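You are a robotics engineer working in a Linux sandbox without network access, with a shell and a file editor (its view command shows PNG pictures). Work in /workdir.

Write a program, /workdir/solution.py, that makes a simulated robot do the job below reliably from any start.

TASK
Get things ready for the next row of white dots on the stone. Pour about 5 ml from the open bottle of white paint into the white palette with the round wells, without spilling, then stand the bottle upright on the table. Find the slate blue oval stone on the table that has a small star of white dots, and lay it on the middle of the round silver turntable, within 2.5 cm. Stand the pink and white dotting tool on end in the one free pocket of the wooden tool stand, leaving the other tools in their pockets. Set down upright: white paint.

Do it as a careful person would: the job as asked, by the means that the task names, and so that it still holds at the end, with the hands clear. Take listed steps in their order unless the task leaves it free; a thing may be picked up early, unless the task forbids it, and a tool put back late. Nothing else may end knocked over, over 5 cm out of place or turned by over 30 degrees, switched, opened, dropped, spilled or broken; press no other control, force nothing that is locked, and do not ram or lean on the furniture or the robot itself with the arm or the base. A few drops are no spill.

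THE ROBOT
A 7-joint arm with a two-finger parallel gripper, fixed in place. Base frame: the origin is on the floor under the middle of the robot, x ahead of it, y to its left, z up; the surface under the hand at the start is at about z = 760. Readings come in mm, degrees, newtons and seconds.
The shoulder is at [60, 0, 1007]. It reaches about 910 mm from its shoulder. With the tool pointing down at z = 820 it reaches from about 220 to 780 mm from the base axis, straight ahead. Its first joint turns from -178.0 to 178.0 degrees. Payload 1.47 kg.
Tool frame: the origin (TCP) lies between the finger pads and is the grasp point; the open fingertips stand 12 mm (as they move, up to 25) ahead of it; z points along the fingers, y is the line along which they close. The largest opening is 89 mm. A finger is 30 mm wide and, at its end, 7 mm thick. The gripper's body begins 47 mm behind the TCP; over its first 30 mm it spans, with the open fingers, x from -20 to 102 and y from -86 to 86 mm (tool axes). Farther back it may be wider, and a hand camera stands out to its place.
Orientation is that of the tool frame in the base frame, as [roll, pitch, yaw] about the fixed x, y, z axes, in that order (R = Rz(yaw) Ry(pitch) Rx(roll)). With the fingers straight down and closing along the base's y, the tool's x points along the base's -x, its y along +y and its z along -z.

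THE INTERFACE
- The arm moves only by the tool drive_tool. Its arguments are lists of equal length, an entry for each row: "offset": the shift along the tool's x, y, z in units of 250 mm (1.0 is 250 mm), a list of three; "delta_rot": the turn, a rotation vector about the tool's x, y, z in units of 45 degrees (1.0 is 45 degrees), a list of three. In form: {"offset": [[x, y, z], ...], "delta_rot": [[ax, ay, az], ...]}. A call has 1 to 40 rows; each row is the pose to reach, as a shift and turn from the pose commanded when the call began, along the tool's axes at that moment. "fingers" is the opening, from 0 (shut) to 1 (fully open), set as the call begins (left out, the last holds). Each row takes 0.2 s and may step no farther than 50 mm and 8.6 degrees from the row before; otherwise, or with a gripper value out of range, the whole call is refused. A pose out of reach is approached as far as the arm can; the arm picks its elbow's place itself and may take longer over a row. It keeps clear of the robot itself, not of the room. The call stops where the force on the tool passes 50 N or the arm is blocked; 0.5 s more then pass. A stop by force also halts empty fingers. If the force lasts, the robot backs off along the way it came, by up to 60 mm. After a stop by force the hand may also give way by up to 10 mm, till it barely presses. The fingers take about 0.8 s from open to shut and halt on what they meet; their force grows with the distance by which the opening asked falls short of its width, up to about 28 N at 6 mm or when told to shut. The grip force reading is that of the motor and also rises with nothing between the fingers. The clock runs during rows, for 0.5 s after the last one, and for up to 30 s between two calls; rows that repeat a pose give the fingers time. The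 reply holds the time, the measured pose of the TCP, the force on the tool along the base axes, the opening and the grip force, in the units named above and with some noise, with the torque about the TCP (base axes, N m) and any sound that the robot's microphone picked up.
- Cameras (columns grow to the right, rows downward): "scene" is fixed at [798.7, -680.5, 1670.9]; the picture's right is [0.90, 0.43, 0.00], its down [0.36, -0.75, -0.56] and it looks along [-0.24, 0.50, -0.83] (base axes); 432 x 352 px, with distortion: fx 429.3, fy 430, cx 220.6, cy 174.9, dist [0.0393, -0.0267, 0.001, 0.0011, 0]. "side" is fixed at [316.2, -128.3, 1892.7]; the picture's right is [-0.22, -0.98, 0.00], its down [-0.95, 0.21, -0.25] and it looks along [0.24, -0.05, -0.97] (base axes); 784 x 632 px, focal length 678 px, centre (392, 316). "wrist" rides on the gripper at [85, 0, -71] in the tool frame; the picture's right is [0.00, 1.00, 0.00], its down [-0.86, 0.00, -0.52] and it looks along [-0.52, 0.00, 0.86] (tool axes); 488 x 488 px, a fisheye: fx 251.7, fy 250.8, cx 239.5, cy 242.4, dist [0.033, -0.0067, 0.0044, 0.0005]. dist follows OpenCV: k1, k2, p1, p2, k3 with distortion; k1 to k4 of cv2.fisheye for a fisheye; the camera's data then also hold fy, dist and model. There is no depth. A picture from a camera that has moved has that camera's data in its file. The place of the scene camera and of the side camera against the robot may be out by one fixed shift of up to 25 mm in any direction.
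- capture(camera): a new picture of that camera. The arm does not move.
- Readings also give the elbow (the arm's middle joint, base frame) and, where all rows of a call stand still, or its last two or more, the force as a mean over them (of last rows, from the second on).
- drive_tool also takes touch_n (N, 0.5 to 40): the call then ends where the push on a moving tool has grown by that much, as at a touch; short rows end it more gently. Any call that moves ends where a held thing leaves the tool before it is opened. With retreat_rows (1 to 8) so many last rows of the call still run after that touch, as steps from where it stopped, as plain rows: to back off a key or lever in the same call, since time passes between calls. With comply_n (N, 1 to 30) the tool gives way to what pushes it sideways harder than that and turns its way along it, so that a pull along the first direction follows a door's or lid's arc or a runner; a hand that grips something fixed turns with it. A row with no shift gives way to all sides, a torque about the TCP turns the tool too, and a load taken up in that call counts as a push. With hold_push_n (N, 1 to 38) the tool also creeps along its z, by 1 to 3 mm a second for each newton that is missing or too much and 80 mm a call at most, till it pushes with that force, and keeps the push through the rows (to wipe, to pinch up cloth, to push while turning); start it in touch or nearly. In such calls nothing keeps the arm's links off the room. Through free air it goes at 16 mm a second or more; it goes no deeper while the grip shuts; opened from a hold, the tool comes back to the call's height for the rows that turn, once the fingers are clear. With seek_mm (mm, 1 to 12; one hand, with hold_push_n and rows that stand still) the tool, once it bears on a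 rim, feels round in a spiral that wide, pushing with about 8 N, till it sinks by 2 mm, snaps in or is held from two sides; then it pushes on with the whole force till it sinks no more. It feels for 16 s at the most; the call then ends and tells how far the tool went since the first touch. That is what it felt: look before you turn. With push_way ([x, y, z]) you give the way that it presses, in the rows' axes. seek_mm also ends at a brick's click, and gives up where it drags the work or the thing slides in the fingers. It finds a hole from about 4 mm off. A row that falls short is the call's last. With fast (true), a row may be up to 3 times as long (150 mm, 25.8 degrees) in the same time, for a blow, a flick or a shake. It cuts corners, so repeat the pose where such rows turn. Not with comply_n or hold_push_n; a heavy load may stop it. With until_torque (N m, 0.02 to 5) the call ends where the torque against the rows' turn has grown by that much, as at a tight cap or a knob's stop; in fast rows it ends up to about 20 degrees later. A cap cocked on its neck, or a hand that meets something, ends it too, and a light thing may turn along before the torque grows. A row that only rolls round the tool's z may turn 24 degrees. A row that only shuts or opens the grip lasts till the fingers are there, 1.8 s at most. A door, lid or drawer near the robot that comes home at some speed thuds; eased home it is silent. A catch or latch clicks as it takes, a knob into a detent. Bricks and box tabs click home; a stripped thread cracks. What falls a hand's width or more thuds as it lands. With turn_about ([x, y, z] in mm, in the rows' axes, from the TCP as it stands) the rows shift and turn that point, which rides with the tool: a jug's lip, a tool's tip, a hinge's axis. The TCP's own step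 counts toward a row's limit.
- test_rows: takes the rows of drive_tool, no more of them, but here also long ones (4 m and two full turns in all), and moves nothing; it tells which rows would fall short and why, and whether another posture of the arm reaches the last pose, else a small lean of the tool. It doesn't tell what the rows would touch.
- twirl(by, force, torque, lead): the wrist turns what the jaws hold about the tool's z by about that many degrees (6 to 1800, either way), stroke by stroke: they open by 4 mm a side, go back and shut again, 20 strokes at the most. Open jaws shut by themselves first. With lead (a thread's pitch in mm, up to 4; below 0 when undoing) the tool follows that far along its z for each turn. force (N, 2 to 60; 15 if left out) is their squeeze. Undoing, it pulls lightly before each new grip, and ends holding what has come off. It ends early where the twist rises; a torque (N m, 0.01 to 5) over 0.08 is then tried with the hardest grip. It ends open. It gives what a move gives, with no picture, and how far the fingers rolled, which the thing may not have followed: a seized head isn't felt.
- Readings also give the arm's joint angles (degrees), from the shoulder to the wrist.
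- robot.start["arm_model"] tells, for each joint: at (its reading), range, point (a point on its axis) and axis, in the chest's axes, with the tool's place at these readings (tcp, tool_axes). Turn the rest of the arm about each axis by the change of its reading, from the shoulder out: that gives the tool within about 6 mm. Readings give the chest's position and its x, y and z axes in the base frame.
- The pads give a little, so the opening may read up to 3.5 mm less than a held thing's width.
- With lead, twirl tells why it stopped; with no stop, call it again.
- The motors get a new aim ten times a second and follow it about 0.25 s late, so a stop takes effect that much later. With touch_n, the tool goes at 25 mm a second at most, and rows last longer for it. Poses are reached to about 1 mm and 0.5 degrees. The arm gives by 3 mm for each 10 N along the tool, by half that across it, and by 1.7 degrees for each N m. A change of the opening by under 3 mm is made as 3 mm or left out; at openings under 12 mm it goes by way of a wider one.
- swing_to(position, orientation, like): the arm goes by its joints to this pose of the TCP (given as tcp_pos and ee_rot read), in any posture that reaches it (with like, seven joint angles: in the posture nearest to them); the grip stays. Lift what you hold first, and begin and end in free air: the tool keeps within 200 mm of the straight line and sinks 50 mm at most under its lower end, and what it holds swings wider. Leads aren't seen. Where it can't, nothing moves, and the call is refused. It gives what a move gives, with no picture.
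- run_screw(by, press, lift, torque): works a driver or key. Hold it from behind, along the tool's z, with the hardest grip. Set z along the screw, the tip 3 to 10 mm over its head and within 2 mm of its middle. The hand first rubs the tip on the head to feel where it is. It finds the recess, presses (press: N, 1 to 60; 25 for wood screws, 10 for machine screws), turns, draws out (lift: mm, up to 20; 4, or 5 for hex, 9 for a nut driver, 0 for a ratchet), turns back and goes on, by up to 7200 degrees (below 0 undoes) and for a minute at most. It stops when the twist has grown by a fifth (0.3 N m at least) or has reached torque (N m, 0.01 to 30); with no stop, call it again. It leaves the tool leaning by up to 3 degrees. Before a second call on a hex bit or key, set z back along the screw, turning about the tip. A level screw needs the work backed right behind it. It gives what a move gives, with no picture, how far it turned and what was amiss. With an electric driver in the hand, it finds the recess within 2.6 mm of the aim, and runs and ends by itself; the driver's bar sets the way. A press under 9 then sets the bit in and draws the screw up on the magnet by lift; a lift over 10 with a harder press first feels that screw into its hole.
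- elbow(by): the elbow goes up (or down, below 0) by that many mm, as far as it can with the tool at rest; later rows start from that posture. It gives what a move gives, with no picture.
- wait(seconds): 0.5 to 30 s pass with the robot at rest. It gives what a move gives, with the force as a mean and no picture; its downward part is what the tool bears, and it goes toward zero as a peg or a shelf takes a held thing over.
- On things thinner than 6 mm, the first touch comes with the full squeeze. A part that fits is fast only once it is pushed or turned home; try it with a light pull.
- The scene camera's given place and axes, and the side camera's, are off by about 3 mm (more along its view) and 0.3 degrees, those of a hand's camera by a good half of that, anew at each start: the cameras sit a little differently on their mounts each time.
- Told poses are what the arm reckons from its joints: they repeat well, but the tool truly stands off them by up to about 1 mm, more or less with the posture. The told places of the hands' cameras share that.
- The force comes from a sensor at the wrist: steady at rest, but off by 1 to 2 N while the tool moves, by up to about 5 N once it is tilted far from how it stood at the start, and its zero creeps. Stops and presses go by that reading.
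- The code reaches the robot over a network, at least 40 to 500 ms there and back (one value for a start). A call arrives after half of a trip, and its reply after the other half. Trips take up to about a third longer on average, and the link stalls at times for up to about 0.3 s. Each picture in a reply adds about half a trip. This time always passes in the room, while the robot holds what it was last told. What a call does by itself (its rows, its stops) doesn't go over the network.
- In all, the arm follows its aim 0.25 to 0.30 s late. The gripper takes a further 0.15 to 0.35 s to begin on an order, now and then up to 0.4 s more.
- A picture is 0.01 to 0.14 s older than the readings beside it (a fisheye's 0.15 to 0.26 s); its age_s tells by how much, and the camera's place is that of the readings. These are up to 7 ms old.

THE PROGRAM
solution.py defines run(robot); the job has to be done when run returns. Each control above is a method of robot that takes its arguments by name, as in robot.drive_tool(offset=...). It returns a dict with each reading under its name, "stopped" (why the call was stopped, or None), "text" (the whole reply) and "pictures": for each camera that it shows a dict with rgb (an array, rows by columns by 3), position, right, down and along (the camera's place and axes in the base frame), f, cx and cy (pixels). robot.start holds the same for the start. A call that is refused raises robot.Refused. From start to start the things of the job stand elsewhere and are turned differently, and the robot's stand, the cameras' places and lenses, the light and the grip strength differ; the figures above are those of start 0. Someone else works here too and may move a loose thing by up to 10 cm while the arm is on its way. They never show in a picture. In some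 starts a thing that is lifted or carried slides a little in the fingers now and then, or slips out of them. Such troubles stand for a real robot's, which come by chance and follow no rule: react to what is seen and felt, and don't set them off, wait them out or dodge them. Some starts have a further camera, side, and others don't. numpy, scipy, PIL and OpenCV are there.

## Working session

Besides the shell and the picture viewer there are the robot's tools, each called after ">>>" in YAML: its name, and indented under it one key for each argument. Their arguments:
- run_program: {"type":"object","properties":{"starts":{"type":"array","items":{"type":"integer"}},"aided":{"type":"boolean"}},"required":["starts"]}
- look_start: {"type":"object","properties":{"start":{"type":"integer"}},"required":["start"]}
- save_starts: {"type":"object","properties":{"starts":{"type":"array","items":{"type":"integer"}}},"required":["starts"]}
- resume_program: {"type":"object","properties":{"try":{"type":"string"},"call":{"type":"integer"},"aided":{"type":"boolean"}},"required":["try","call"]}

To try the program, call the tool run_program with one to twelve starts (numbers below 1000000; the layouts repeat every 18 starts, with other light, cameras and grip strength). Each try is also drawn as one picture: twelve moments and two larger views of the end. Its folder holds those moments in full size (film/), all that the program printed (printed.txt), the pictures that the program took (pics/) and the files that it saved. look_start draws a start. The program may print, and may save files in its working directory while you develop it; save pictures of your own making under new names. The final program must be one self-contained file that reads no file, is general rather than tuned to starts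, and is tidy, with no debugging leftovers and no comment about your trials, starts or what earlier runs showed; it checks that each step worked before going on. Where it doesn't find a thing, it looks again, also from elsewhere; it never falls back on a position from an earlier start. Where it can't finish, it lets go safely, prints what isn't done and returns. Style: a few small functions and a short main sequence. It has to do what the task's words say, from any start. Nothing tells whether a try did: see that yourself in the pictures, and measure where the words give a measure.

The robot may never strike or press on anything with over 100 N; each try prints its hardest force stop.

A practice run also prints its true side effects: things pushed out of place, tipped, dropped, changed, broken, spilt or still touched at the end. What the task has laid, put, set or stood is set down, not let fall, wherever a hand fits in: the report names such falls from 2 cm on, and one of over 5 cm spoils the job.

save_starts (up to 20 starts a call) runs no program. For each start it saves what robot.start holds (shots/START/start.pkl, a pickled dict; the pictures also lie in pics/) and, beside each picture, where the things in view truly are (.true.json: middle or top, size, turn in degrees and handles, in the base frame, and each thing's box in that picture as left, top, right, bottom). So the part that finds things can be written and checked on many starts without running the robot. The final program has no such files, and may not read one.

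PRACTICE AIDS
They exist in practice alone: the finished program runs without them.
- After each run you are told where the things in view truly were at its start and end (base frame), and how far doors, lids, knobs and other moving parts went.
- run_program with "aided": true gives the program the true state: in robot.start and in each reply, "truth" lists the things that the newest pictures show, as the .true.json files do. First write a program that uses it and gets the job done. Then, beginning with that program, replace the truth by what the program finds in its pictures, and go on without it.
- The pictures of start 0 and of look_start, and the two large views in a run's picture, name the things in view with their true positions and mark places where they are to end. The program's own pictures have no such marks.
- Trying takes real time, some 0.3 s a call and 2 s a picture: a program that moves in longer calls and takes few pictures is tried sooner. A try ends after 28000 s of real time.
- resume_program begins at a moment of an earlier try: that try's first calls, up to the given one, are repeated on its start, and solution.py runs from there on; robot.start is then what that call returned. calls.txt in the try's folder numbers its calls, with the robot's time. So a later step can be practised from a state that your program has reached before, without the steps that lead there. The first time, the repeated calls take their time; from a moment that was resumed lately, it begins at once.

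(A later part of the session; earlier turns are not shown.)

View /workdir/v/side_0.png

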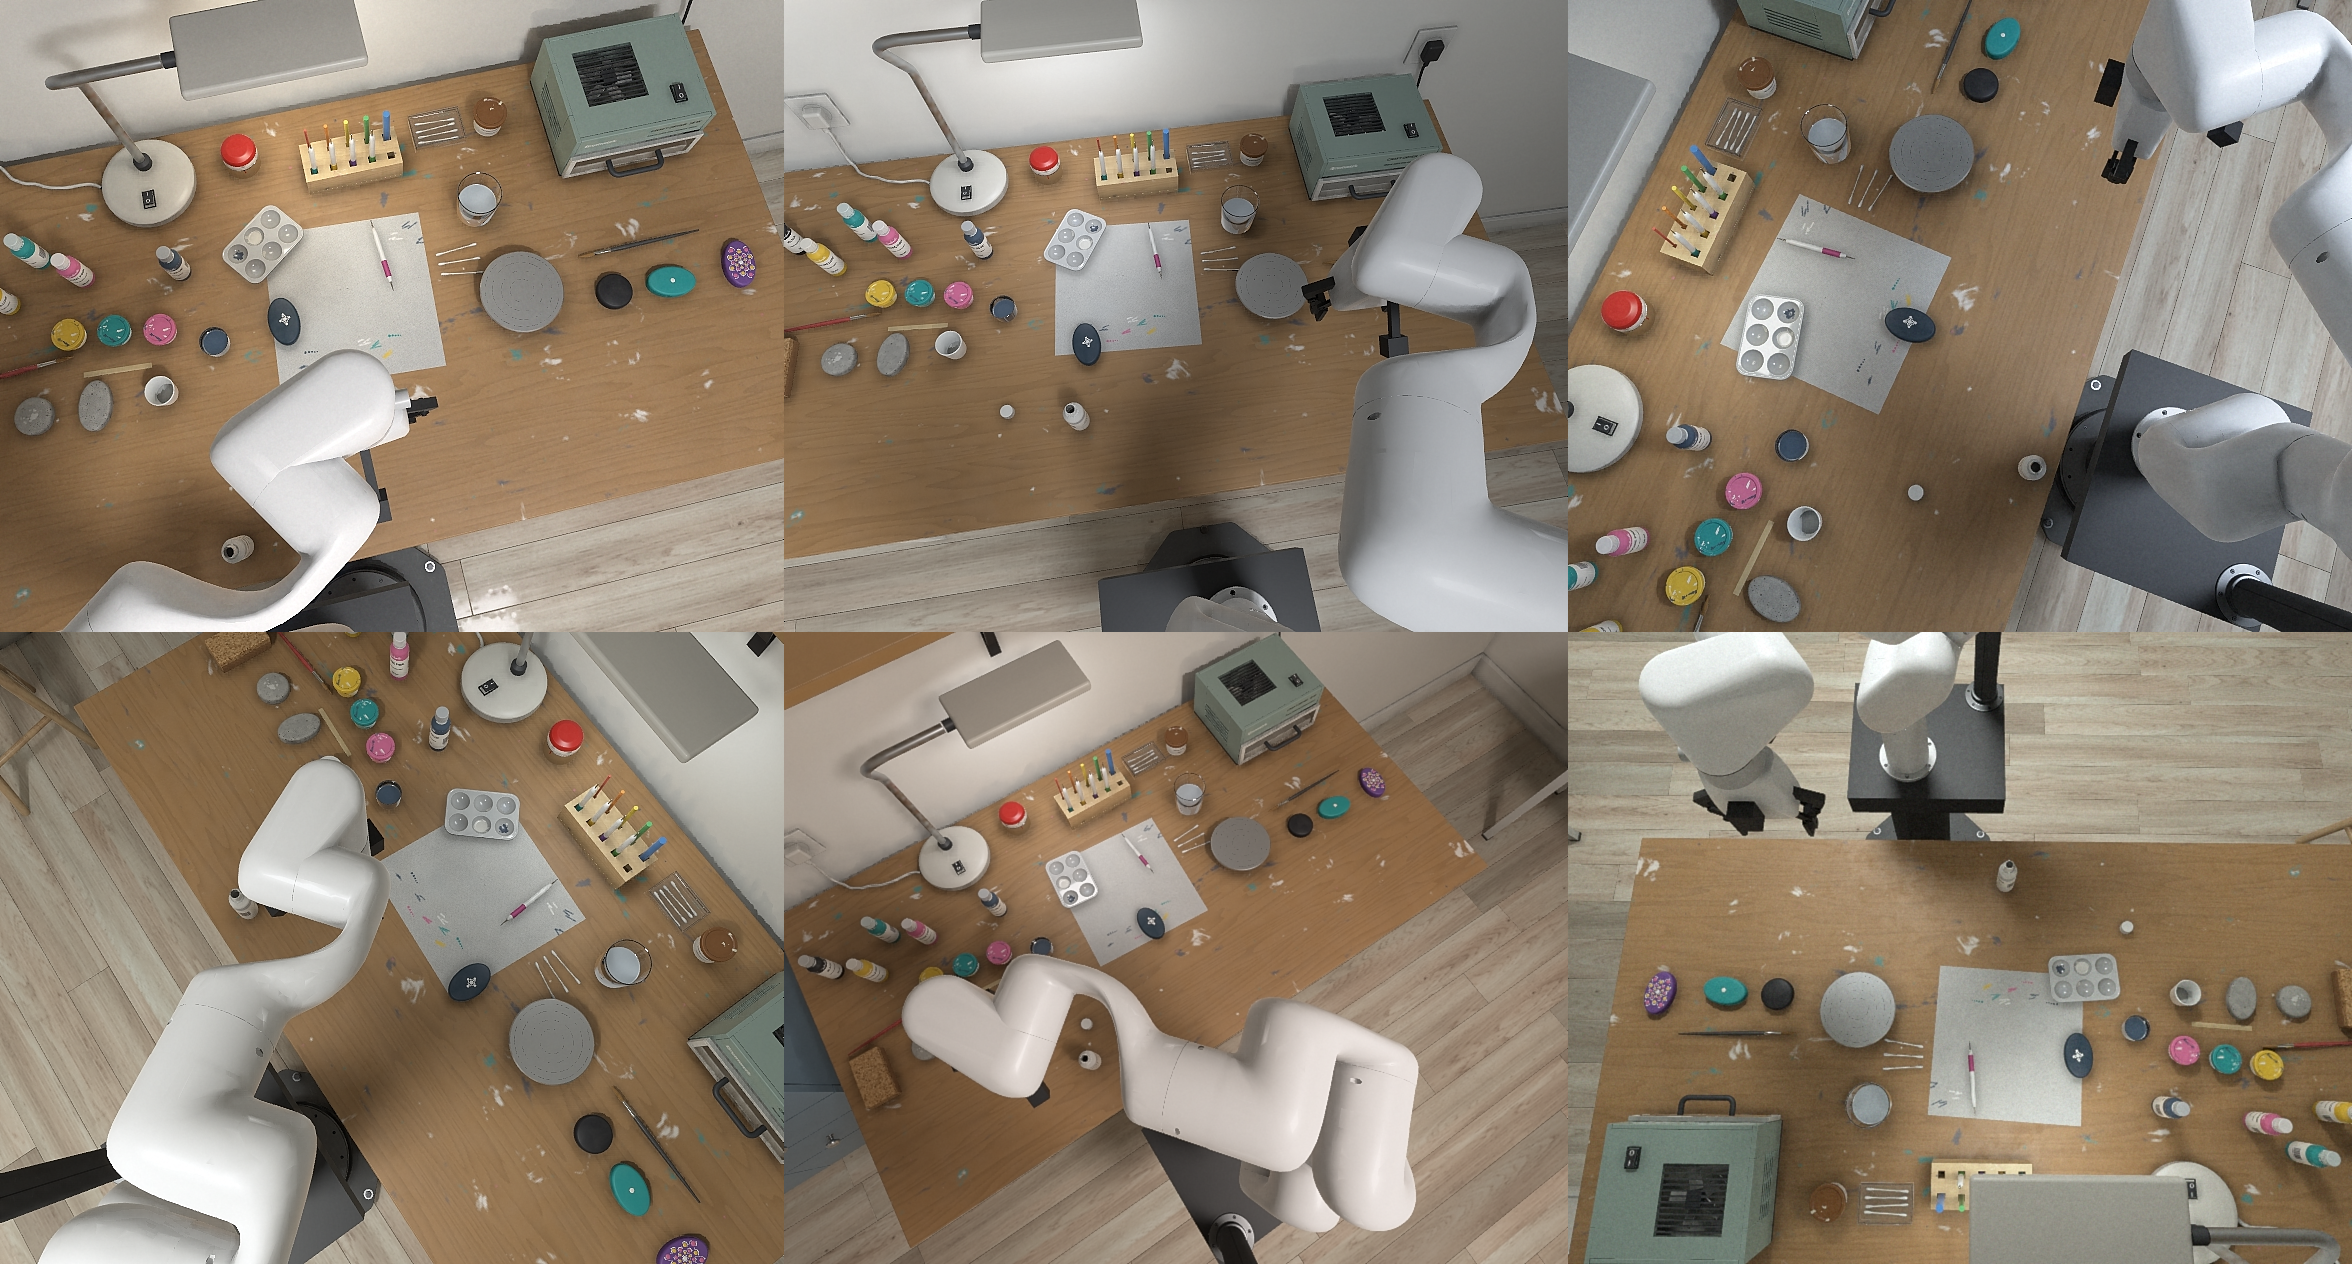

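View /workdir/v/scene_0.png

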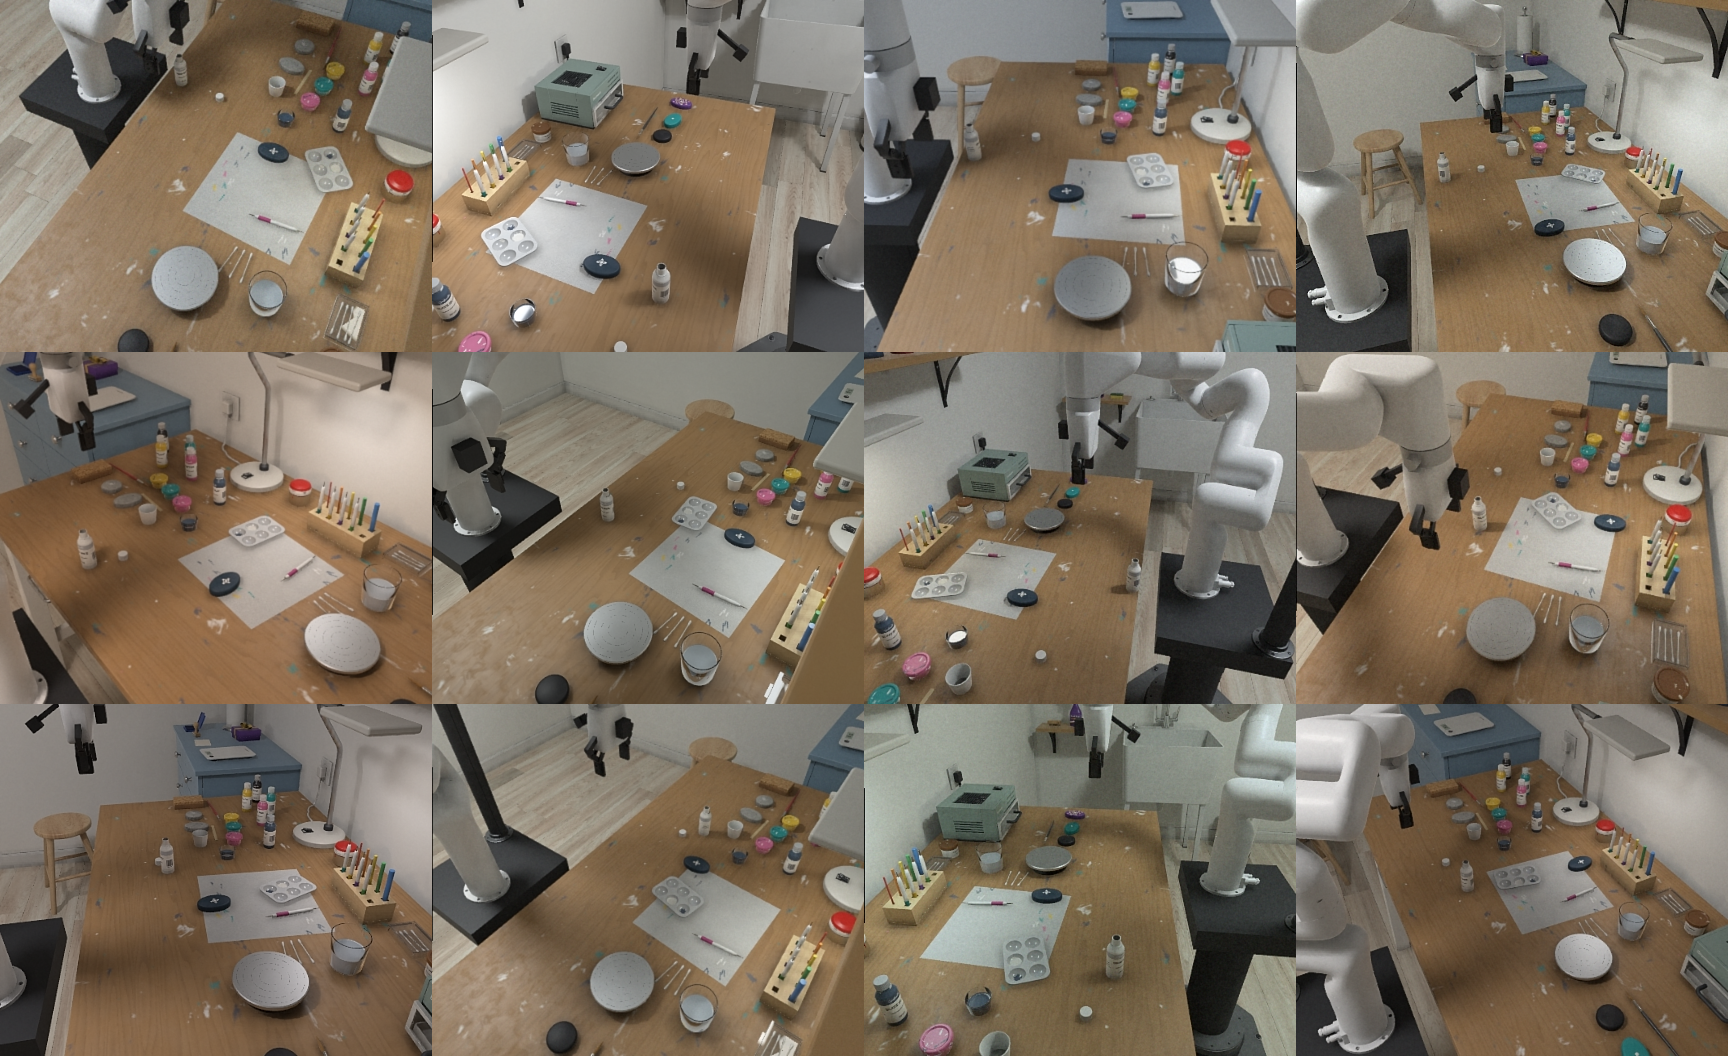

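View /workdir/v/wrist_0.png

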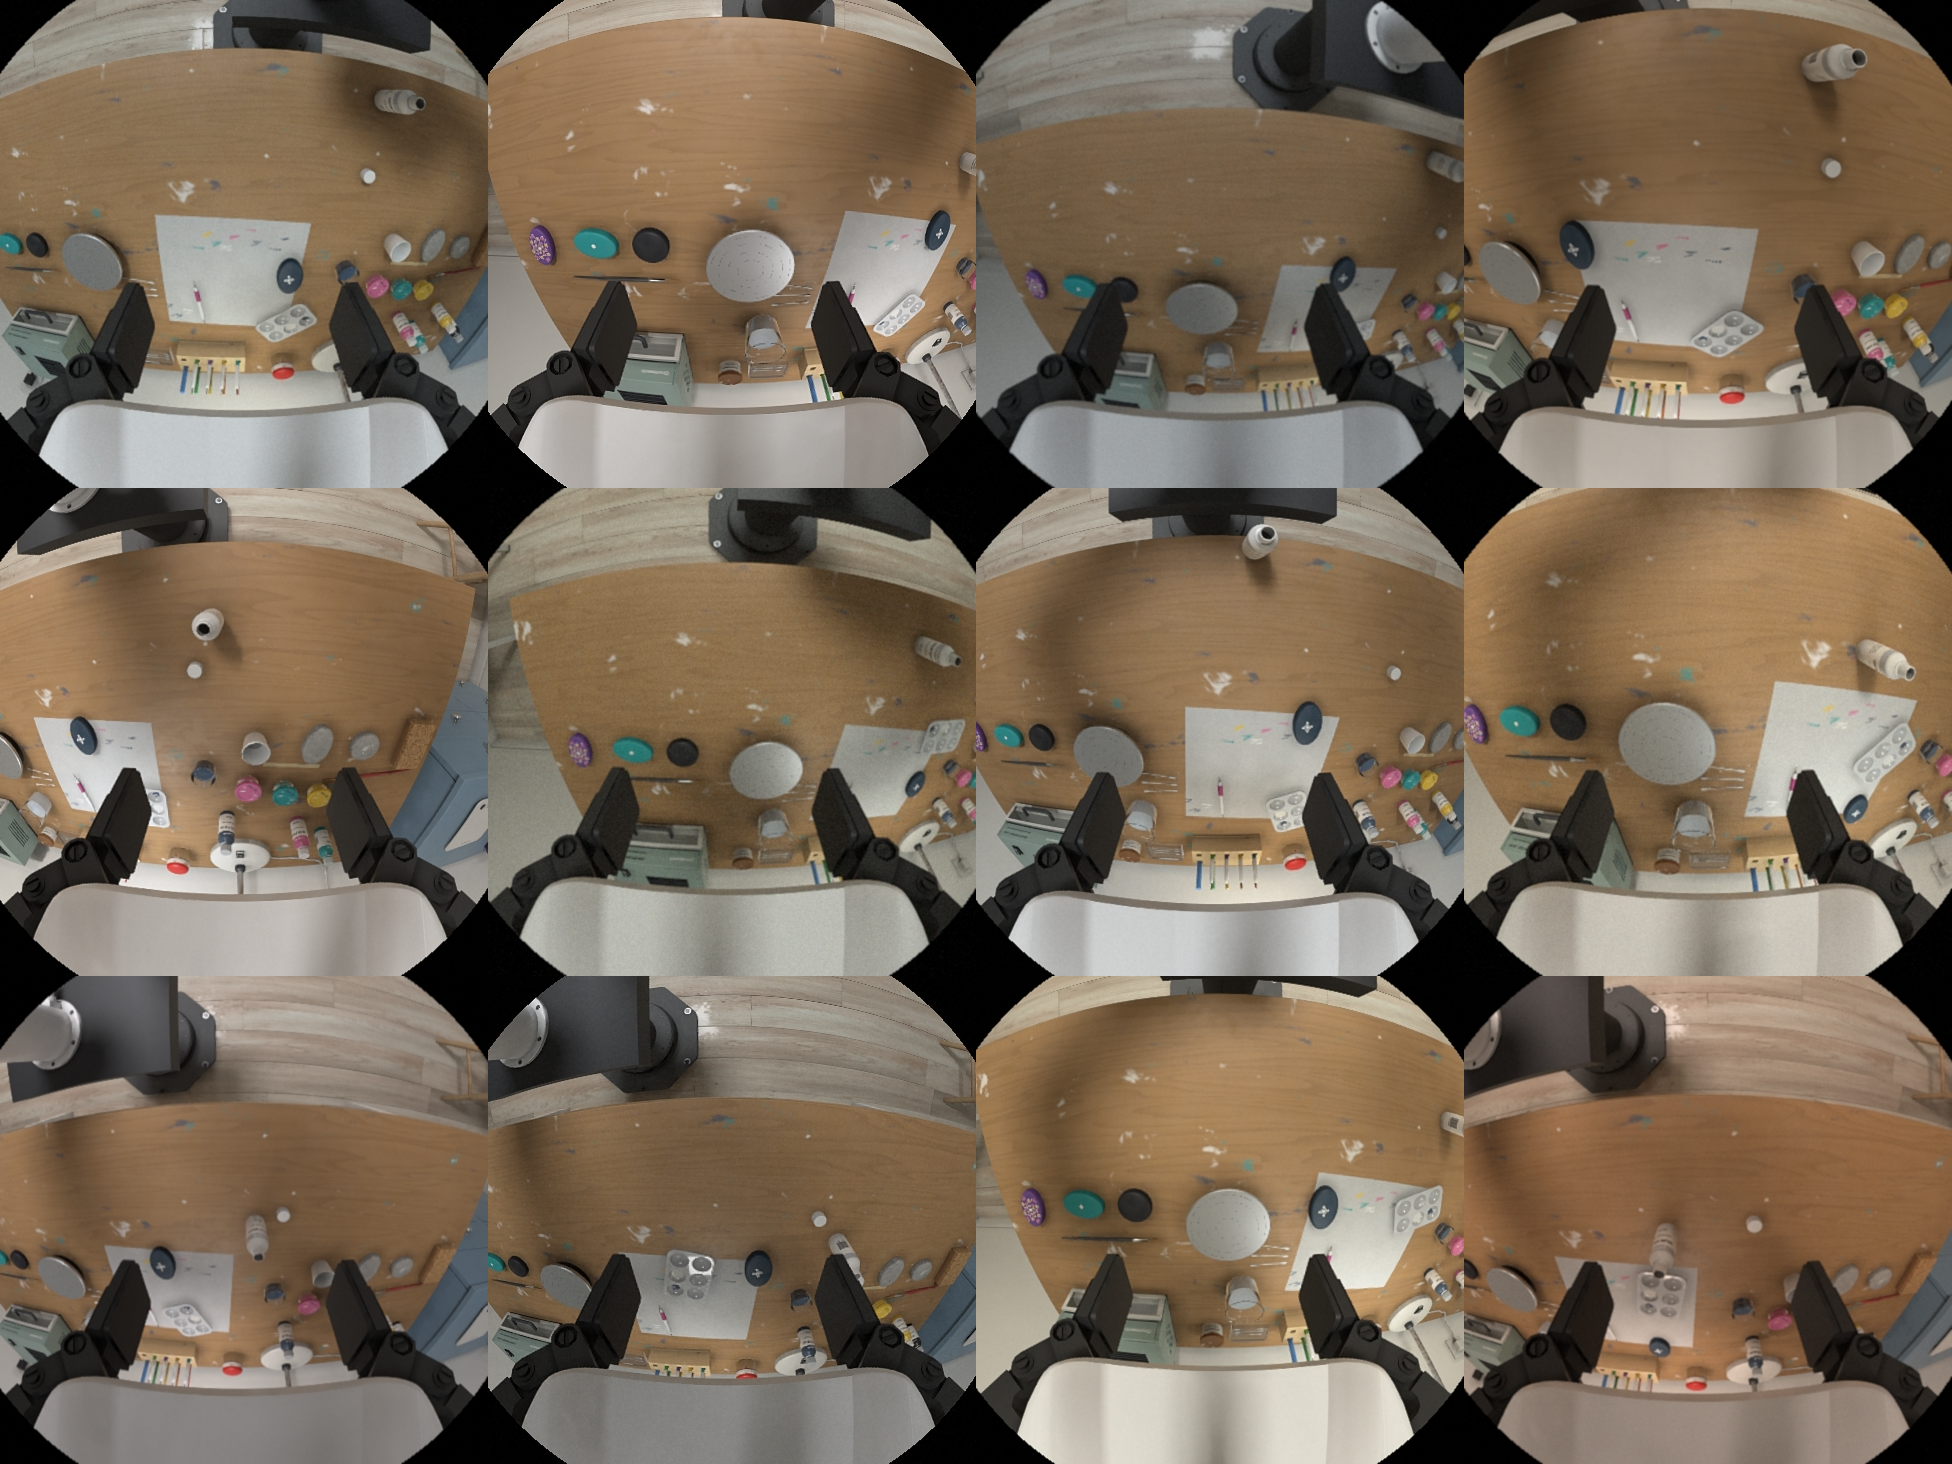

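```bash
mkdir -p /workdir/dev; cd /workdir; cat > dev/base.py <<'EOF'
import numpy as np, cv2, pickle, time
from scipy.spatial.transform import Rotation as Rot
def unit(v):
    v=np.asarray(v,float); return v/np.linalg.norm(v)
def rot(axis,deg): return Rot.from_rotvec(unit(axis)*np.radians(deg)).as_matrix()
def hand(az,tilt,roll=0):
    """tilt from down toward azimuth az; roll 0: camera under/behind, 180: camera on top/ahead"""
    return rot([0,0,1],az)@rot([0,1,0],-tilt)@np.diag([-1.,1,-1])@rot([0,0,1],roll)
class Arm:
    def __init__(s,robot):
        s.r=robot; s.take(robot.start); s.n=0
    def take(s,r):
        s.last=r; s.p=np.array(r['tcp_pos'],float); s.R=Rot.from_euler('xyz',r['ee_rot'],degrees=True).as_matrix(); s.q=np.array(r['joint angles'],float); return r
    def follow(s,poses,**kw):
        for k in range(0,len(poses),40):
            rows=poses[k:k+40]
            off=[(s.R.T@(p-s.p)/250).tolist() for p,R in rows]
            dr=[(Rot.from_matrix(s.R.T@R).as_rotvec(degrees=True)/45).tolist() for p,R in rows]
            r=s.take(s.r.drive_tool(offset=off,delta_rot=dr,**kw))
            if r['stopped']: print('STOP',r['stopped']); break
        return r
    def move(s,p=None,R=None,step=35,turn=7,hold=0,**kw):
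        p=s.p if p is None else np.array(p,float); R=s.R if R is None else R
        rv=Rot.from_matrix(s.R.T@R).as_rotvec()
        n=int(max(1,np.ceil(np.linalg.norm(p-s.p)/step),np.ceil(np.degrees(np.linalg.norm(rv))/turn)))
        poses=[(s.p+(p-s.p)*t,s.R@Rot.from_rotvec(rv*t).as_matrix()) for t in np.arange(1,n+1)/n]
        return s.follow(poses+[poses[-1]]*hold,**kw)
    def swing(s,p,R,like=None):
        kw={} if like is None else {'like':[float(v) for v in like]}
        return s.take(s.r.swing_to(position=[float(v) for v in p],orientation=Rot.from_matrix(R).as_euler('xyz',degrees=True).tolist(),**kw))
    def grip(s,mm,rows=1):
        return s.take(s.r.drive_tool(offset=[[0,0,0]]*rows,delta_rot=[[0,0,0]]*rows,fingers=float(np.clip(mm/89,0,1))))
    def cap(s,cam='wrist'):
        return s.take(s.r.capture(camera=cam))['pictures'][cam]
def truth(r):
    return {t['name']:t for t in r['truth']}
EOF
cat > dev/e1.py <<'EOF'
def run(robot):
    a=Arm(robot); T=truth(robot.start)
    for i in range(3):
        r=robot.wait(seconds=[0.5,5,5][i]); print(r['text']); print({k:v for k,v in r.items() if k not in('text','pictures','truth')})
    pal=np.array(T['paint palette']['centre']); 
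    r=a.move([600,-100,1000],hand(0,10)); print(r['text'],list(r['pictures']))
    a.cap()
    r=a.move(pal+[0,0,110],hand(0,15)); print(r['text'])
    a.cap()
    r=a.move(pal+[0,0,50],hand(0,15)); a.cap()
    a.move(a.p+[0,0,100])
    t=np.array(T['pink and white dotting tool']['centre'])
    r=a.move(t+[0,0,70],hand(0,0)); a.cap()
    k=np.array(T['free tool stand pocket']['top'])
    a.move(t+[0,0,150],hand(0,20)); a.cap()
    r=a.move(k+[-50,0,150],hand(0,40)); a.cap(); print(r['text'])
    r=a.move(k+[-50,50,170],hand(0,30)); a.cap(); print(r['text'])
    a.move([500,0,1000],hand(0,0))
    b=np.array(T['white paint bottle']['centre'])
    a.move(b+[85,0,100],hand(0,0)); a.cap()
    a.move(b+[85,0,60],hand(0,0)); a.cap()
    a.move(b+[85,0,110],hand(0,0)); 
    a.move(b+[-20,0,110],hand(0,0)); a.cap()
    for i in range(6):
        r=robot.wait(seconds=5); print(r['wrist_force'],r['moment'])
EOF
cat dev/base.py dev/e1.py > solution.py
```

```text
(no output)
```

>>> run_program:
  starts: [0]
  aided: true

```text
start 0: the program crashed; ended at 14 s after 5 calls; force stops 0; side effects: none; picture: runs/002_start0/film.png
truly, at the start (base frame, mm): white paint bottle middle [279.0, 112.0, 810.0], turned 57.0 degrees; paint palette middle [766.0, -8.0, 766.0], turned 37.0 degrees; craft table top [620.0, -150.0, 760.0], turned -90.0 degrees; slate blue oval stone middle [622.0, -18.0, 770.0], turned -87.0 degrees; turntable top top [580.0, -420.0, 793.0], turned -90.0 degrees; pink and white dotting tool middle [703.0, -206.0, 766.0], turned 4.0 degrees; free tool stand pocket top [862.0, -258.0, 768.0], turned -90.0 degrees; paint bottle cap middle [410.0, 100.0, 767.0], turned -90.0 degrees; paper towel middle [638.0, -138.0, 760.0],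 its own corners [[507.0, 10.0, 760.0], [489.0, -269.0, 760.0], [769.0, -287.0, 760.0], [786.0, -7.0, 760.0]], 100% lying open; blue paint pot middle [610.0, 100.0, 774.0], turned -90.0 degrees
truly, at the end (base frame, mm): white paint bottle middle [279.0, 112.0, 810.0], turned 57.0 degrees; paint palette middle [766.0, -8.0, 766.0], turned 37.0 degrees; craft table top [620.0, -150.0, 760.0], turned -90.0 degrees; slate blue oval stone middle [622.0, -18.0, 770.0], turned -87.0 degrees; turntable top top [580.0, -420.0, 793.0], turned -90.0 degrees; pink and white dotting tool middle [703.0, -206.0, 766.0], turned 4.0 degrees; free tool stand pocket top [862.0, -258.0, 768.0], turned -90.0 degrees; paper towel middle [638.0, -138.0, 760.0], its own corners [[507.0, 10.0, 760.0], [489.0, -269.0, 760.0], [769.0, -287.0, 760.0], [786.0, -7.0, 760.0]], 100% lying open; blue paint pot middle [610.0, 100.0, 774.0], turned -90.0 degrees; work lamp head middle [860.0, -103.0, 1171.0], turned to -0.0 degrees (shut -40.0, open 40.0); teal and white dotting tool middle [864.0, -124.0, 836.0], turned -47.0 degrees; paint bottle cap middle [750.0, 140.0, 856.0], turned -105.0 degrees; yellow and white dotting tool middle [864.0, -158.0, 836.0], turned -43.0 degrees; purple and white dotting tool middle [864.0, -192.0, 836.0], turned -43.0 degrees; green and white dotting tool middle [864.0, -226.0, 836.0], turned -43.0 degrees; cotton swab middle [641.0, -335.0, 762.0], turned -100.0 degrees
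truly, parts that move: work lamp head turns from -40 (shut) to 40 (open) degrees: -0 at the start, -0 to -0 on the way, -0 at the end
224.1]
chest position: [0.1, -0.1, 1007.1]
chest axes: [[1.0, 0.0, 0.0], [0.0, 1.0, 0.0], [0.0, 0.0, 1.0]]
{'stopped': None, 'clock': 6.7, 'tcp_pos': [393.3, -116.8, 1085.6], 'ee_rot': [-180.0, 0.1, 180.0], 'wrist_force': [0.1, 0.1, 0.1], 'mean force': [0.01, 0.0, 0.09], 'moment': [-0.01, 0.02, 0.0], 'opening': 88.8, 'gripper_force': 0.0, 'joint angles': [-97.5, -49.4, 48.8, 118.2, 35.3, 97.6, 124.5], 'elbow': [125.0, 193.1, 1224.1], 'chest position': [0.1, -0.1, 1007.1], 'chest axes': [[1.0, 0.0, 0.0], [0.0, 1.0, 0.0], [0.0, 0.0, 1.0]]}
clock: 12.3
tcp_pos: [393.3, -116.8, 1085.6]
ee_rot: [-180.0, 0.1, 180.0]
wrist_force: [0.0, 0.2, 0.1]
mean force: [0.01, -0.01, 0.1]
moment: [-0.02, 0.01, 0.0]
opening: 88.8
gripper_force: 0.1
joint angles: [-97.5, -49.4, 48.8, 118.2, 35.3, 97.6, 124.5]
elbow: [125.0, 193.1, 1224.1]
chest position: [0.1, -0.1, 1007.1]
chest axes: [[1.0, 0.0, 0.0], [0.0, 1.0, 0.0], [0.0, 0.0, 1.0]]
{'stopped': None, 'clock': 12.3, 'tcp_pos': [393.3, -116.8, 1085.6], 'ee_rot': [-180.0, 0.1, 180.0], 'wrist_force': [0.0, 0.2, 0.1], 'mean force': [0.01, -0.01, 0.1], 'moment': [-0.02, 0.01, 0.0], 'opening': 88.8, 'gripper_force': 0.1, 'joint angles': [-97.5, -49.4, 48.8, 118.2, 35.3, 97.6, 124.5], 'elbow': [125.0, 193.1, 1224.1], 'chest position': [0.1, -0.1, 1007.1], 'chest axes': [[1.0, 0.0, 0.0], [0.0, 1.0, 0.0], [0.0, 0.0, 1.0]]}
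clock: 14.3
tcp_pos: [600.0, -100.0, 1000.1]
ee_rot: [179.9, 9.8, -179.9]
wrist_force: [-0.3, -0.2, 0.5]
moment: [0.01, -0.05, 0.0]
opening: 88.8
gripper_force: 0.1
joint angles: [-121.8, -45.7, 86.1, 102.1, 52.8, 77.3, 135.7]
elbow: [214.1, 147.9, 1214.0]
joints allow a turn about the tool's z of: [40.0, -340.0]
chest position: [0.1, -0.1, 1007.1]
chest axes: [[1.0, 0.0, 0.0], [0.0, 1.0, 0.0], [0.0, 0.0, 1.0]] []
Traceback (most recent call last):
  File "solution.py", line 43, in run
    a.cap()
    ~~~~~^^
  File "solution.py", line 34, in cap
    return s.take(s.r.capture(camera=cam))['pictures'][cam]
           ~~~~~~^^^^^^^^^^^^^^^^^^^^^^^^^
  File "solution.py", line 13, in take
    s.last=r; s.p=np.array(r['tcp_pos'],float); s.R=Rot.from_euler('xyz',r['ee_rot'],degrees=True).as_matrix(); s.q=np.array(r['joint angles'],float); return r
                           ~^^^^^^^^^^^
KeyError: 'tcp_pos'
```

```bash
cd /workdir; head -20 runs/002_start0/printed.txt; ls runs/002_start0 runs/002_start0/*/; cat runs/002_start0/calls.txt; sed -i "s/return s.take(s.r.capture(camera=cam))\['pictures'\]\[cam\]/s.lastcap=s.r.capture(camera=cam); return s.lastcap['pictures'][cam]/" dev/base.py
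sed -i "s/for i in range(6):/for i in range(30):/; s/r=robot.wait(seconds=5); print(r\['wrist_force'\],r\['moment'\])/r=robot.wait(seconds=3); print(r['clock'],r['mean force'],r['moment'])/; s/for i in range(3):/for i in range(0):/; s/print(r\['text'\])/pass/g;s/print(r\['text'\],list(r\['pictures'\]))/pass/" dev/e1.py; cat dev/base.py dev/e1.py > solution.py
```

```text
clock: 1.2
tcp_pos: [393.3, -116.8, 1085.6]
ee_rot: [-180.0, 0.1, 180.0]
wrist_force: [0.0, 0.2, 0.2]
mean force: [0.0, 0.0, 0.08]
moment: [-0.03, -0.01, 0.0]
opening: 88.8
gripper_force: 0.1
joint angles: [-97.5, -49.4, 48.8, 118.2, 35.3, 97.6, 124.5]
elbow: [125.0, 193.1, 1224.1]
chest position: [0.1, -0.1, 1007.1]
chest axes: [[1.0, 0.0, 0.0], [0.0, 1.0, 0.0], [0.0, 0.0, 1.0]]
{'stopped': None, 'clock': 1.2, 'tcp_pos': [393.3, -116.8, 1085.6], 'ee_rot': [-180.0, 0.1, 180.0], 'wrist_force': [0.0, 0.2, 0.2], 'mean force': [0.0, 0.0, 0.08], 'moment': [-0.03, -0.01, 0.0], 'opening': 88.8, 'gripper_force': 0.1, 'joint angles': [-97.5, -49.4, 48.8, 118.2, 35.3, 97.6, 124.5], 'elbow': [125.0, 193.1, 1224.1], 'chest position': [0.1, -0.1, 1007.1], 'chest axes': [[1.0, 0.0, 0.0], [0.0, 1.0, 0.0], [0.0, 0.0, 1.0]]}
clock: 6.7
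tcp_pos: [393.3, -116.8, 1085.6]
ee_rot: [-180.0, 0.1, 180.0]
wrist_force: [0.1, 0.1, 0.1]
mean force: [0.01, 0.0, 0.09]
moment: [-0.01, 0.02, 0.0]
opening: 88.8
runs/002_start0:
calls.txt
film
film.png
pics
printed.txt
solution.py

runs/002_start0/film/:
00_0s.png
01_0s.png
02_7s.png
03_7s.png
04_7s.png
05_7s.png
06_12s.png
07_12s.png
08_12s.png
09_12s.png
10_14s.png
11_14s.png

runs/002_start0/pics/:
000_scene.json
000_scene.png
000_side.json
000_side.png
000_wrist.json
000_wrist.png
007_wrist.json
007_wrist.png
1 1.2 s wait
2 6.7 s wait
3 12.3 s wait
4 14.3 s drive_tool
5 14.4 s capture
```

>>> run_program:
  starts: [0]
  aided: true

```text
start 0: the program ran to its end; ended at 130 s after 53 calls; force stops 0; side effects: none; picture: runs/003_start0/film.png
truly, at the start (base frame, mm): white paint bottle middle [279.0, 112.0, 810.0], turned 57.0 degrees; paint palette middle [766.0, -8.0, 766.0], turned 37.0 degrees; craft table top [620.0, -150.0, 760.0], turned -90.0 degrees; slate blue oval stone middle [622.0, -18.0, 770.0], turned -87.0 degrees; turntable top top [580.0, -420.0, 793.0], turned -90.0 degrees; pink and white dotting tool middle [703.0, -206.0, 766.0], turned 4.0 degrees; free tool stand pocket top [862.0, -258.0, 768.0], turned -90.0 degrees; paint bottle cap middle [410.0, 100.0, 767.0], turned -90.0 degrees; paper towel middle [638.0, -138.0, 760.0], its own corners [[507.0, 10.0, 760.0], [489.0, -269.0, 760.0], [769.0, -287.0, 760.0], [786.0, -7.0, 760.0]], 100% lying open; blue paint pot middle [610.0, 100.0, 774.0], turned -90.0 degrees
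truly, at the end (base frame, mm): white paint bottle middle [279.0, 112.0, 810.0], turned 57.0 degrees; paint palette middle [766.0, -8.0, 766.0], turned 37.0 degrees; craft table top [620.0, -150.0, 760.0], turned -90.0 degrees; slate blue oval stone middle [622.0, -18.0, 770.0], turned -87.0 degrees; turntable top top [580.0, -420.0, 793.0], turned -90.0 degrees; pink and white dotting tool middle [703.0, -206.0, 766.0], turned 4.0 degrees; free tool stand pocket top [862.0, -258.0, 768.0], turned -90.0 degrees; paint bottle cap middle [410.0, 100.0, 767.0], turned -90.0 degrees; small mixing cup middle [545.0, 195.0, 780.0], turned -90.0 degrees; left table drawer middle [419.0, 230.0, 659.0], slid to 0.0 (shut 0.0, open 320.0); blue paint pot middle [610.0, 100.0, 774.0], turned -90.0 degrees; bare oval cement stone middle [550.0, 310.0, 769.0], turned -102.0 degrees; wooden stirring stick middle [603.0, 270.0, 761.0], turned -94.0 degrees; pink pot lid middle [650.0, 185.0, 784.0], turned -90.0 degrees; pink paint pot middle [650.0, 185.0, 773.0], turned -90.0 degrees; rough round cement cast middle [555.0, 410.0, 770.0], turned -60.0 degrees
truly, parts that move: work lamp head turns from -40 (shut) to 40 (open) degrees: -0 at the start, -0 to -0 on the way, -0 at the end; dial turns from 0 (shut) to 355 (open) degrees: 0 at the start, 0 to 0 on the way, 0 at the end; left table drawer slides from 0 (shut) to 320 (open) mm: 0 at the start, 0 to 0 on the way, 0 at the end
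25.6 [-0.04, -0.2, 0.11] [0.03, -0.01, 0.01]
29.3 [-0.04, -0.22, 0.09] [0.05, -0.02, 0.01]
32.9 [-0.03, -0.22, 0.09] [0.02, 0.0, 0.01]
36.4 [-0.02, -0.19, 0.08] [0.02, -0.02, 0.01]
40.0 [-0.05, -0.19, 0.06] [0.03, -0.01, 0.01]
43.6 [-0.07, -0.21, 0.06] [0.03, -0.01, 0.01]
47.2 [-0.1, -0.22, 0.05] [0.02, -0.01, 0.01]
50.8 [-0.08, -0.21, 0.03] [0.04, -0.01, 0.01]
54.3 [-0.11, -0.21, 0.04] [0.04, -0.02, 0.01]
57.9 [-0.13, -0.23, 0.06] [0.07, -0.01, 0.01]
61.5 [-0.12, -0.25, 0.04] [0.01, -0.01, 0.01]
65.1 [-0.1, -0.26, 0.04] [0.04, -0.01, 0.01]
68.6 [-0.12, -0.25, 0.04] [0.06, -0.01, 0.01]
72.2 [-0.14, -0.25, 0.02] [0.05, -0.01, 0.01]
75.8 [-0.14, -0.24, 0.03] [0.03, -0.02, 0.01]
79.4 [-0.13, -0.24, 0.04] [0.04, 0.0, 0.01]
83.0 [-0.12, -0.21, 0.05] [0.06, -0.03, 0.01]
86.5 [-0.13, -0.2, 0.03] [0.03, -0.01, 0.01]
90.1 [-0.14, -0.21, 0.04] [0.05, -0.01, 0.01]
93.7 [-0.12, -0.22, 0.04] [0.03, -0.02, 0.01]
97.3 [-0.14, -0.23, 0.05] [0.03, -0.02, 0.01]
100.8 [-0.13, -0.23, 0.03] [0.04, -0.03, 0.02]
104.4 [-0.14, -0.22, 0.01] [0.03, -0.03, 0.01]
108.0 [-0.13, -0.2, 0.03] [0.05, -0.02, 0.01]
111.6 [-0.12, -0.2, 0.01] [0.04, 0.0, 0.01]
115.2 [-0.12, -0.22, 0.0] [0.03, -0.02, 0.01]
118.7 [-0.13, -0.22, 0.01] [0.03, -0.04, 0.01]
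122.3 [-0.13, -0.25, 0.0] [0.04, -0.03, 0.01]
125.9 [-0.12, -0.26, -0.01] [0.03, -0.03, 0.01]
129.5 [-0.12, -0.26, -0.01] [0.04, 0.0, 0.01]
```

```bash
cd /workdir; cat > dev/mont.py <<'EOF'
import sys
from PIL import Image, ImageDraw
def mont(files,out,n=4,scale=1,crop=None):
    ims=[Image.open(f).convert('RGB') for f in files]
    if crop: ims=[i.crop(crop) for i in ims]
    ims=[i.resize((int(i.width*scale),int(i.height*scale)),Image.BICUBIC) for i in ims]
    w=max(i.width for i in ims);h=max(i.height for i in ims)
    M=Image.new('RGB',(w*min(n,len(ims)),h*((len(ims)+n-1)//n)))
    for k,i in enumerate(ims):
        ImageDraw.Draw(i).text((2,2),'/'.join(files[k].split('/')[-3::2])[:34],fill=(255,255,0)); M.paste(i,(w*(k%n),h*(k//n)))
    M.save(out)
if __name__=='__main__':
    out,n,scale,crop=sys.argv[1:5]
    mont(sys.argv[5:],out,int(n),float(scale),None if crop=='-' else tuple(map(int,crop.split(','))))
EOF
ls runs/003_start0/pics; python3 dev/mont.py v/a.png 4 1 - $(ls runs/003_start0/pics/*wrist.png | tail -n +2)
```

```text
000_scene.json
000_scene.png
000_side.json
000_side.png
000_wrist.json
000_wrist.png
002_wrist.json
002_wrist.png
004_wrist.json
004_wrist.png
007_wrist.json
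007_wrist.png
010_wrist.json
010_wrist.png
012_wrist.json
012_wrist.png
015_wrist.json
015_wrist.png
017_wrist.json
017_wrist.png
021_wrist.json
021_wrist.png
023_wrist.json
023_wrist.png
026_wrist.json
026_wrist.png
```

View /workdir/v/a.png

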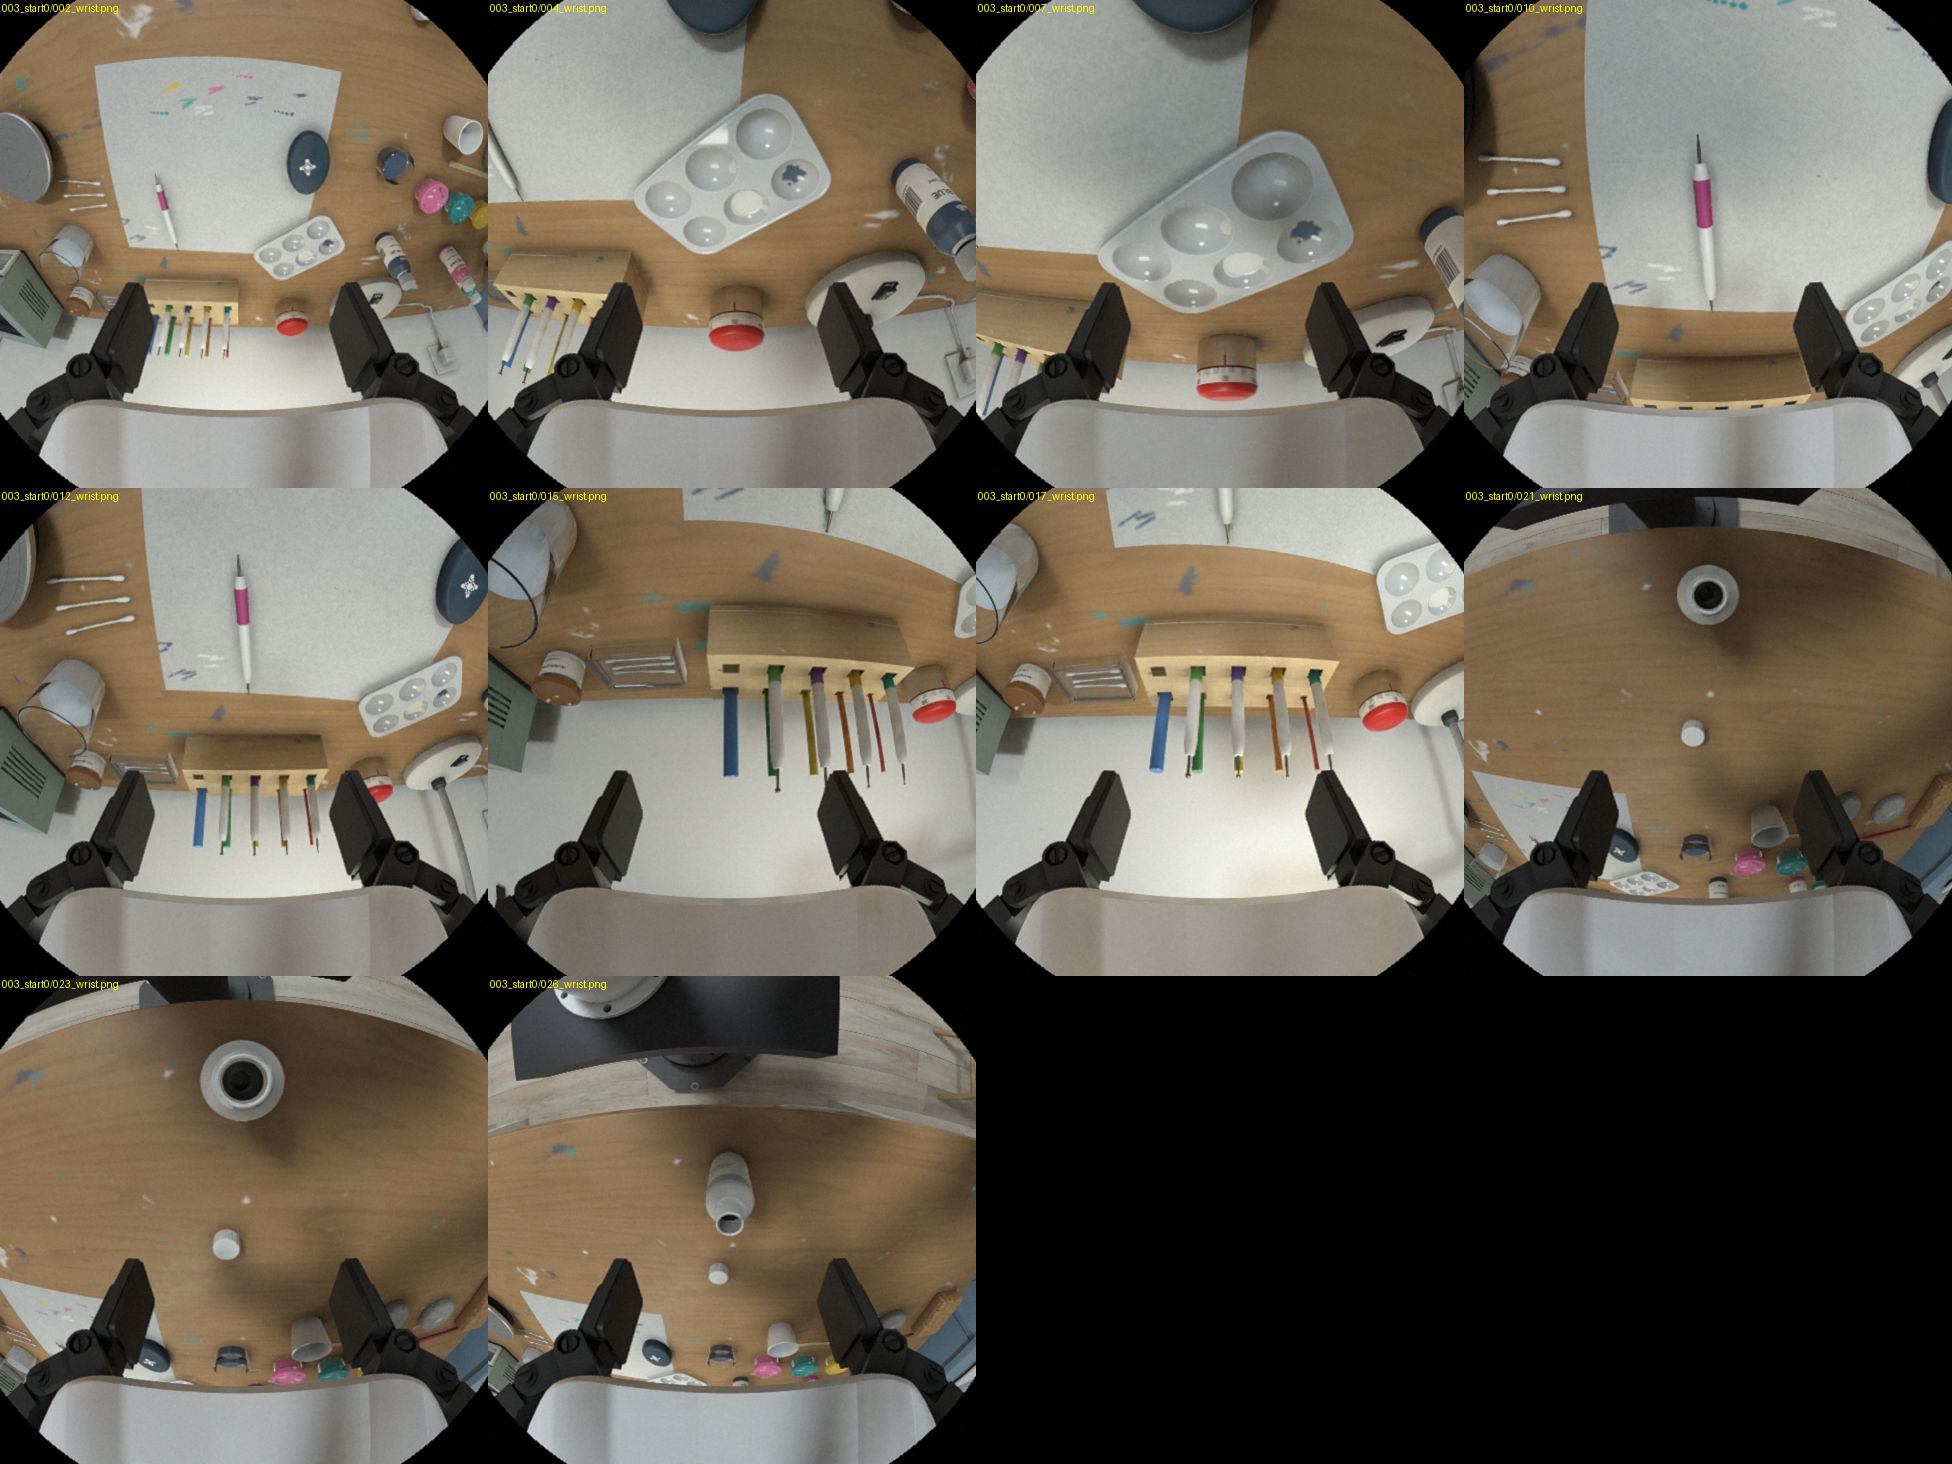

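```bash
cd /workdir; python3 -c "
from PIL import Image
import numpy as np
a=Image.open('runs/003_start0/pics/023_wrist.png').crop((192,55,292,155)).resize((600,600),Image.BICUBIC)
a=Image.fromarray(np.clip(np.array(a)*2.5,0,255).astype('uint8'))
b=Image.open('runs/003_start0/pics/007_wrist.png').crop((110,110,390,330)).resize((764,600),Image.BICUBIC)
M=Image.new('RGB',(1364,600));M.paste(a,(0,0));M.paste(b,(600,0));M.save('v/a.png')"
```

```text
(no output)
```

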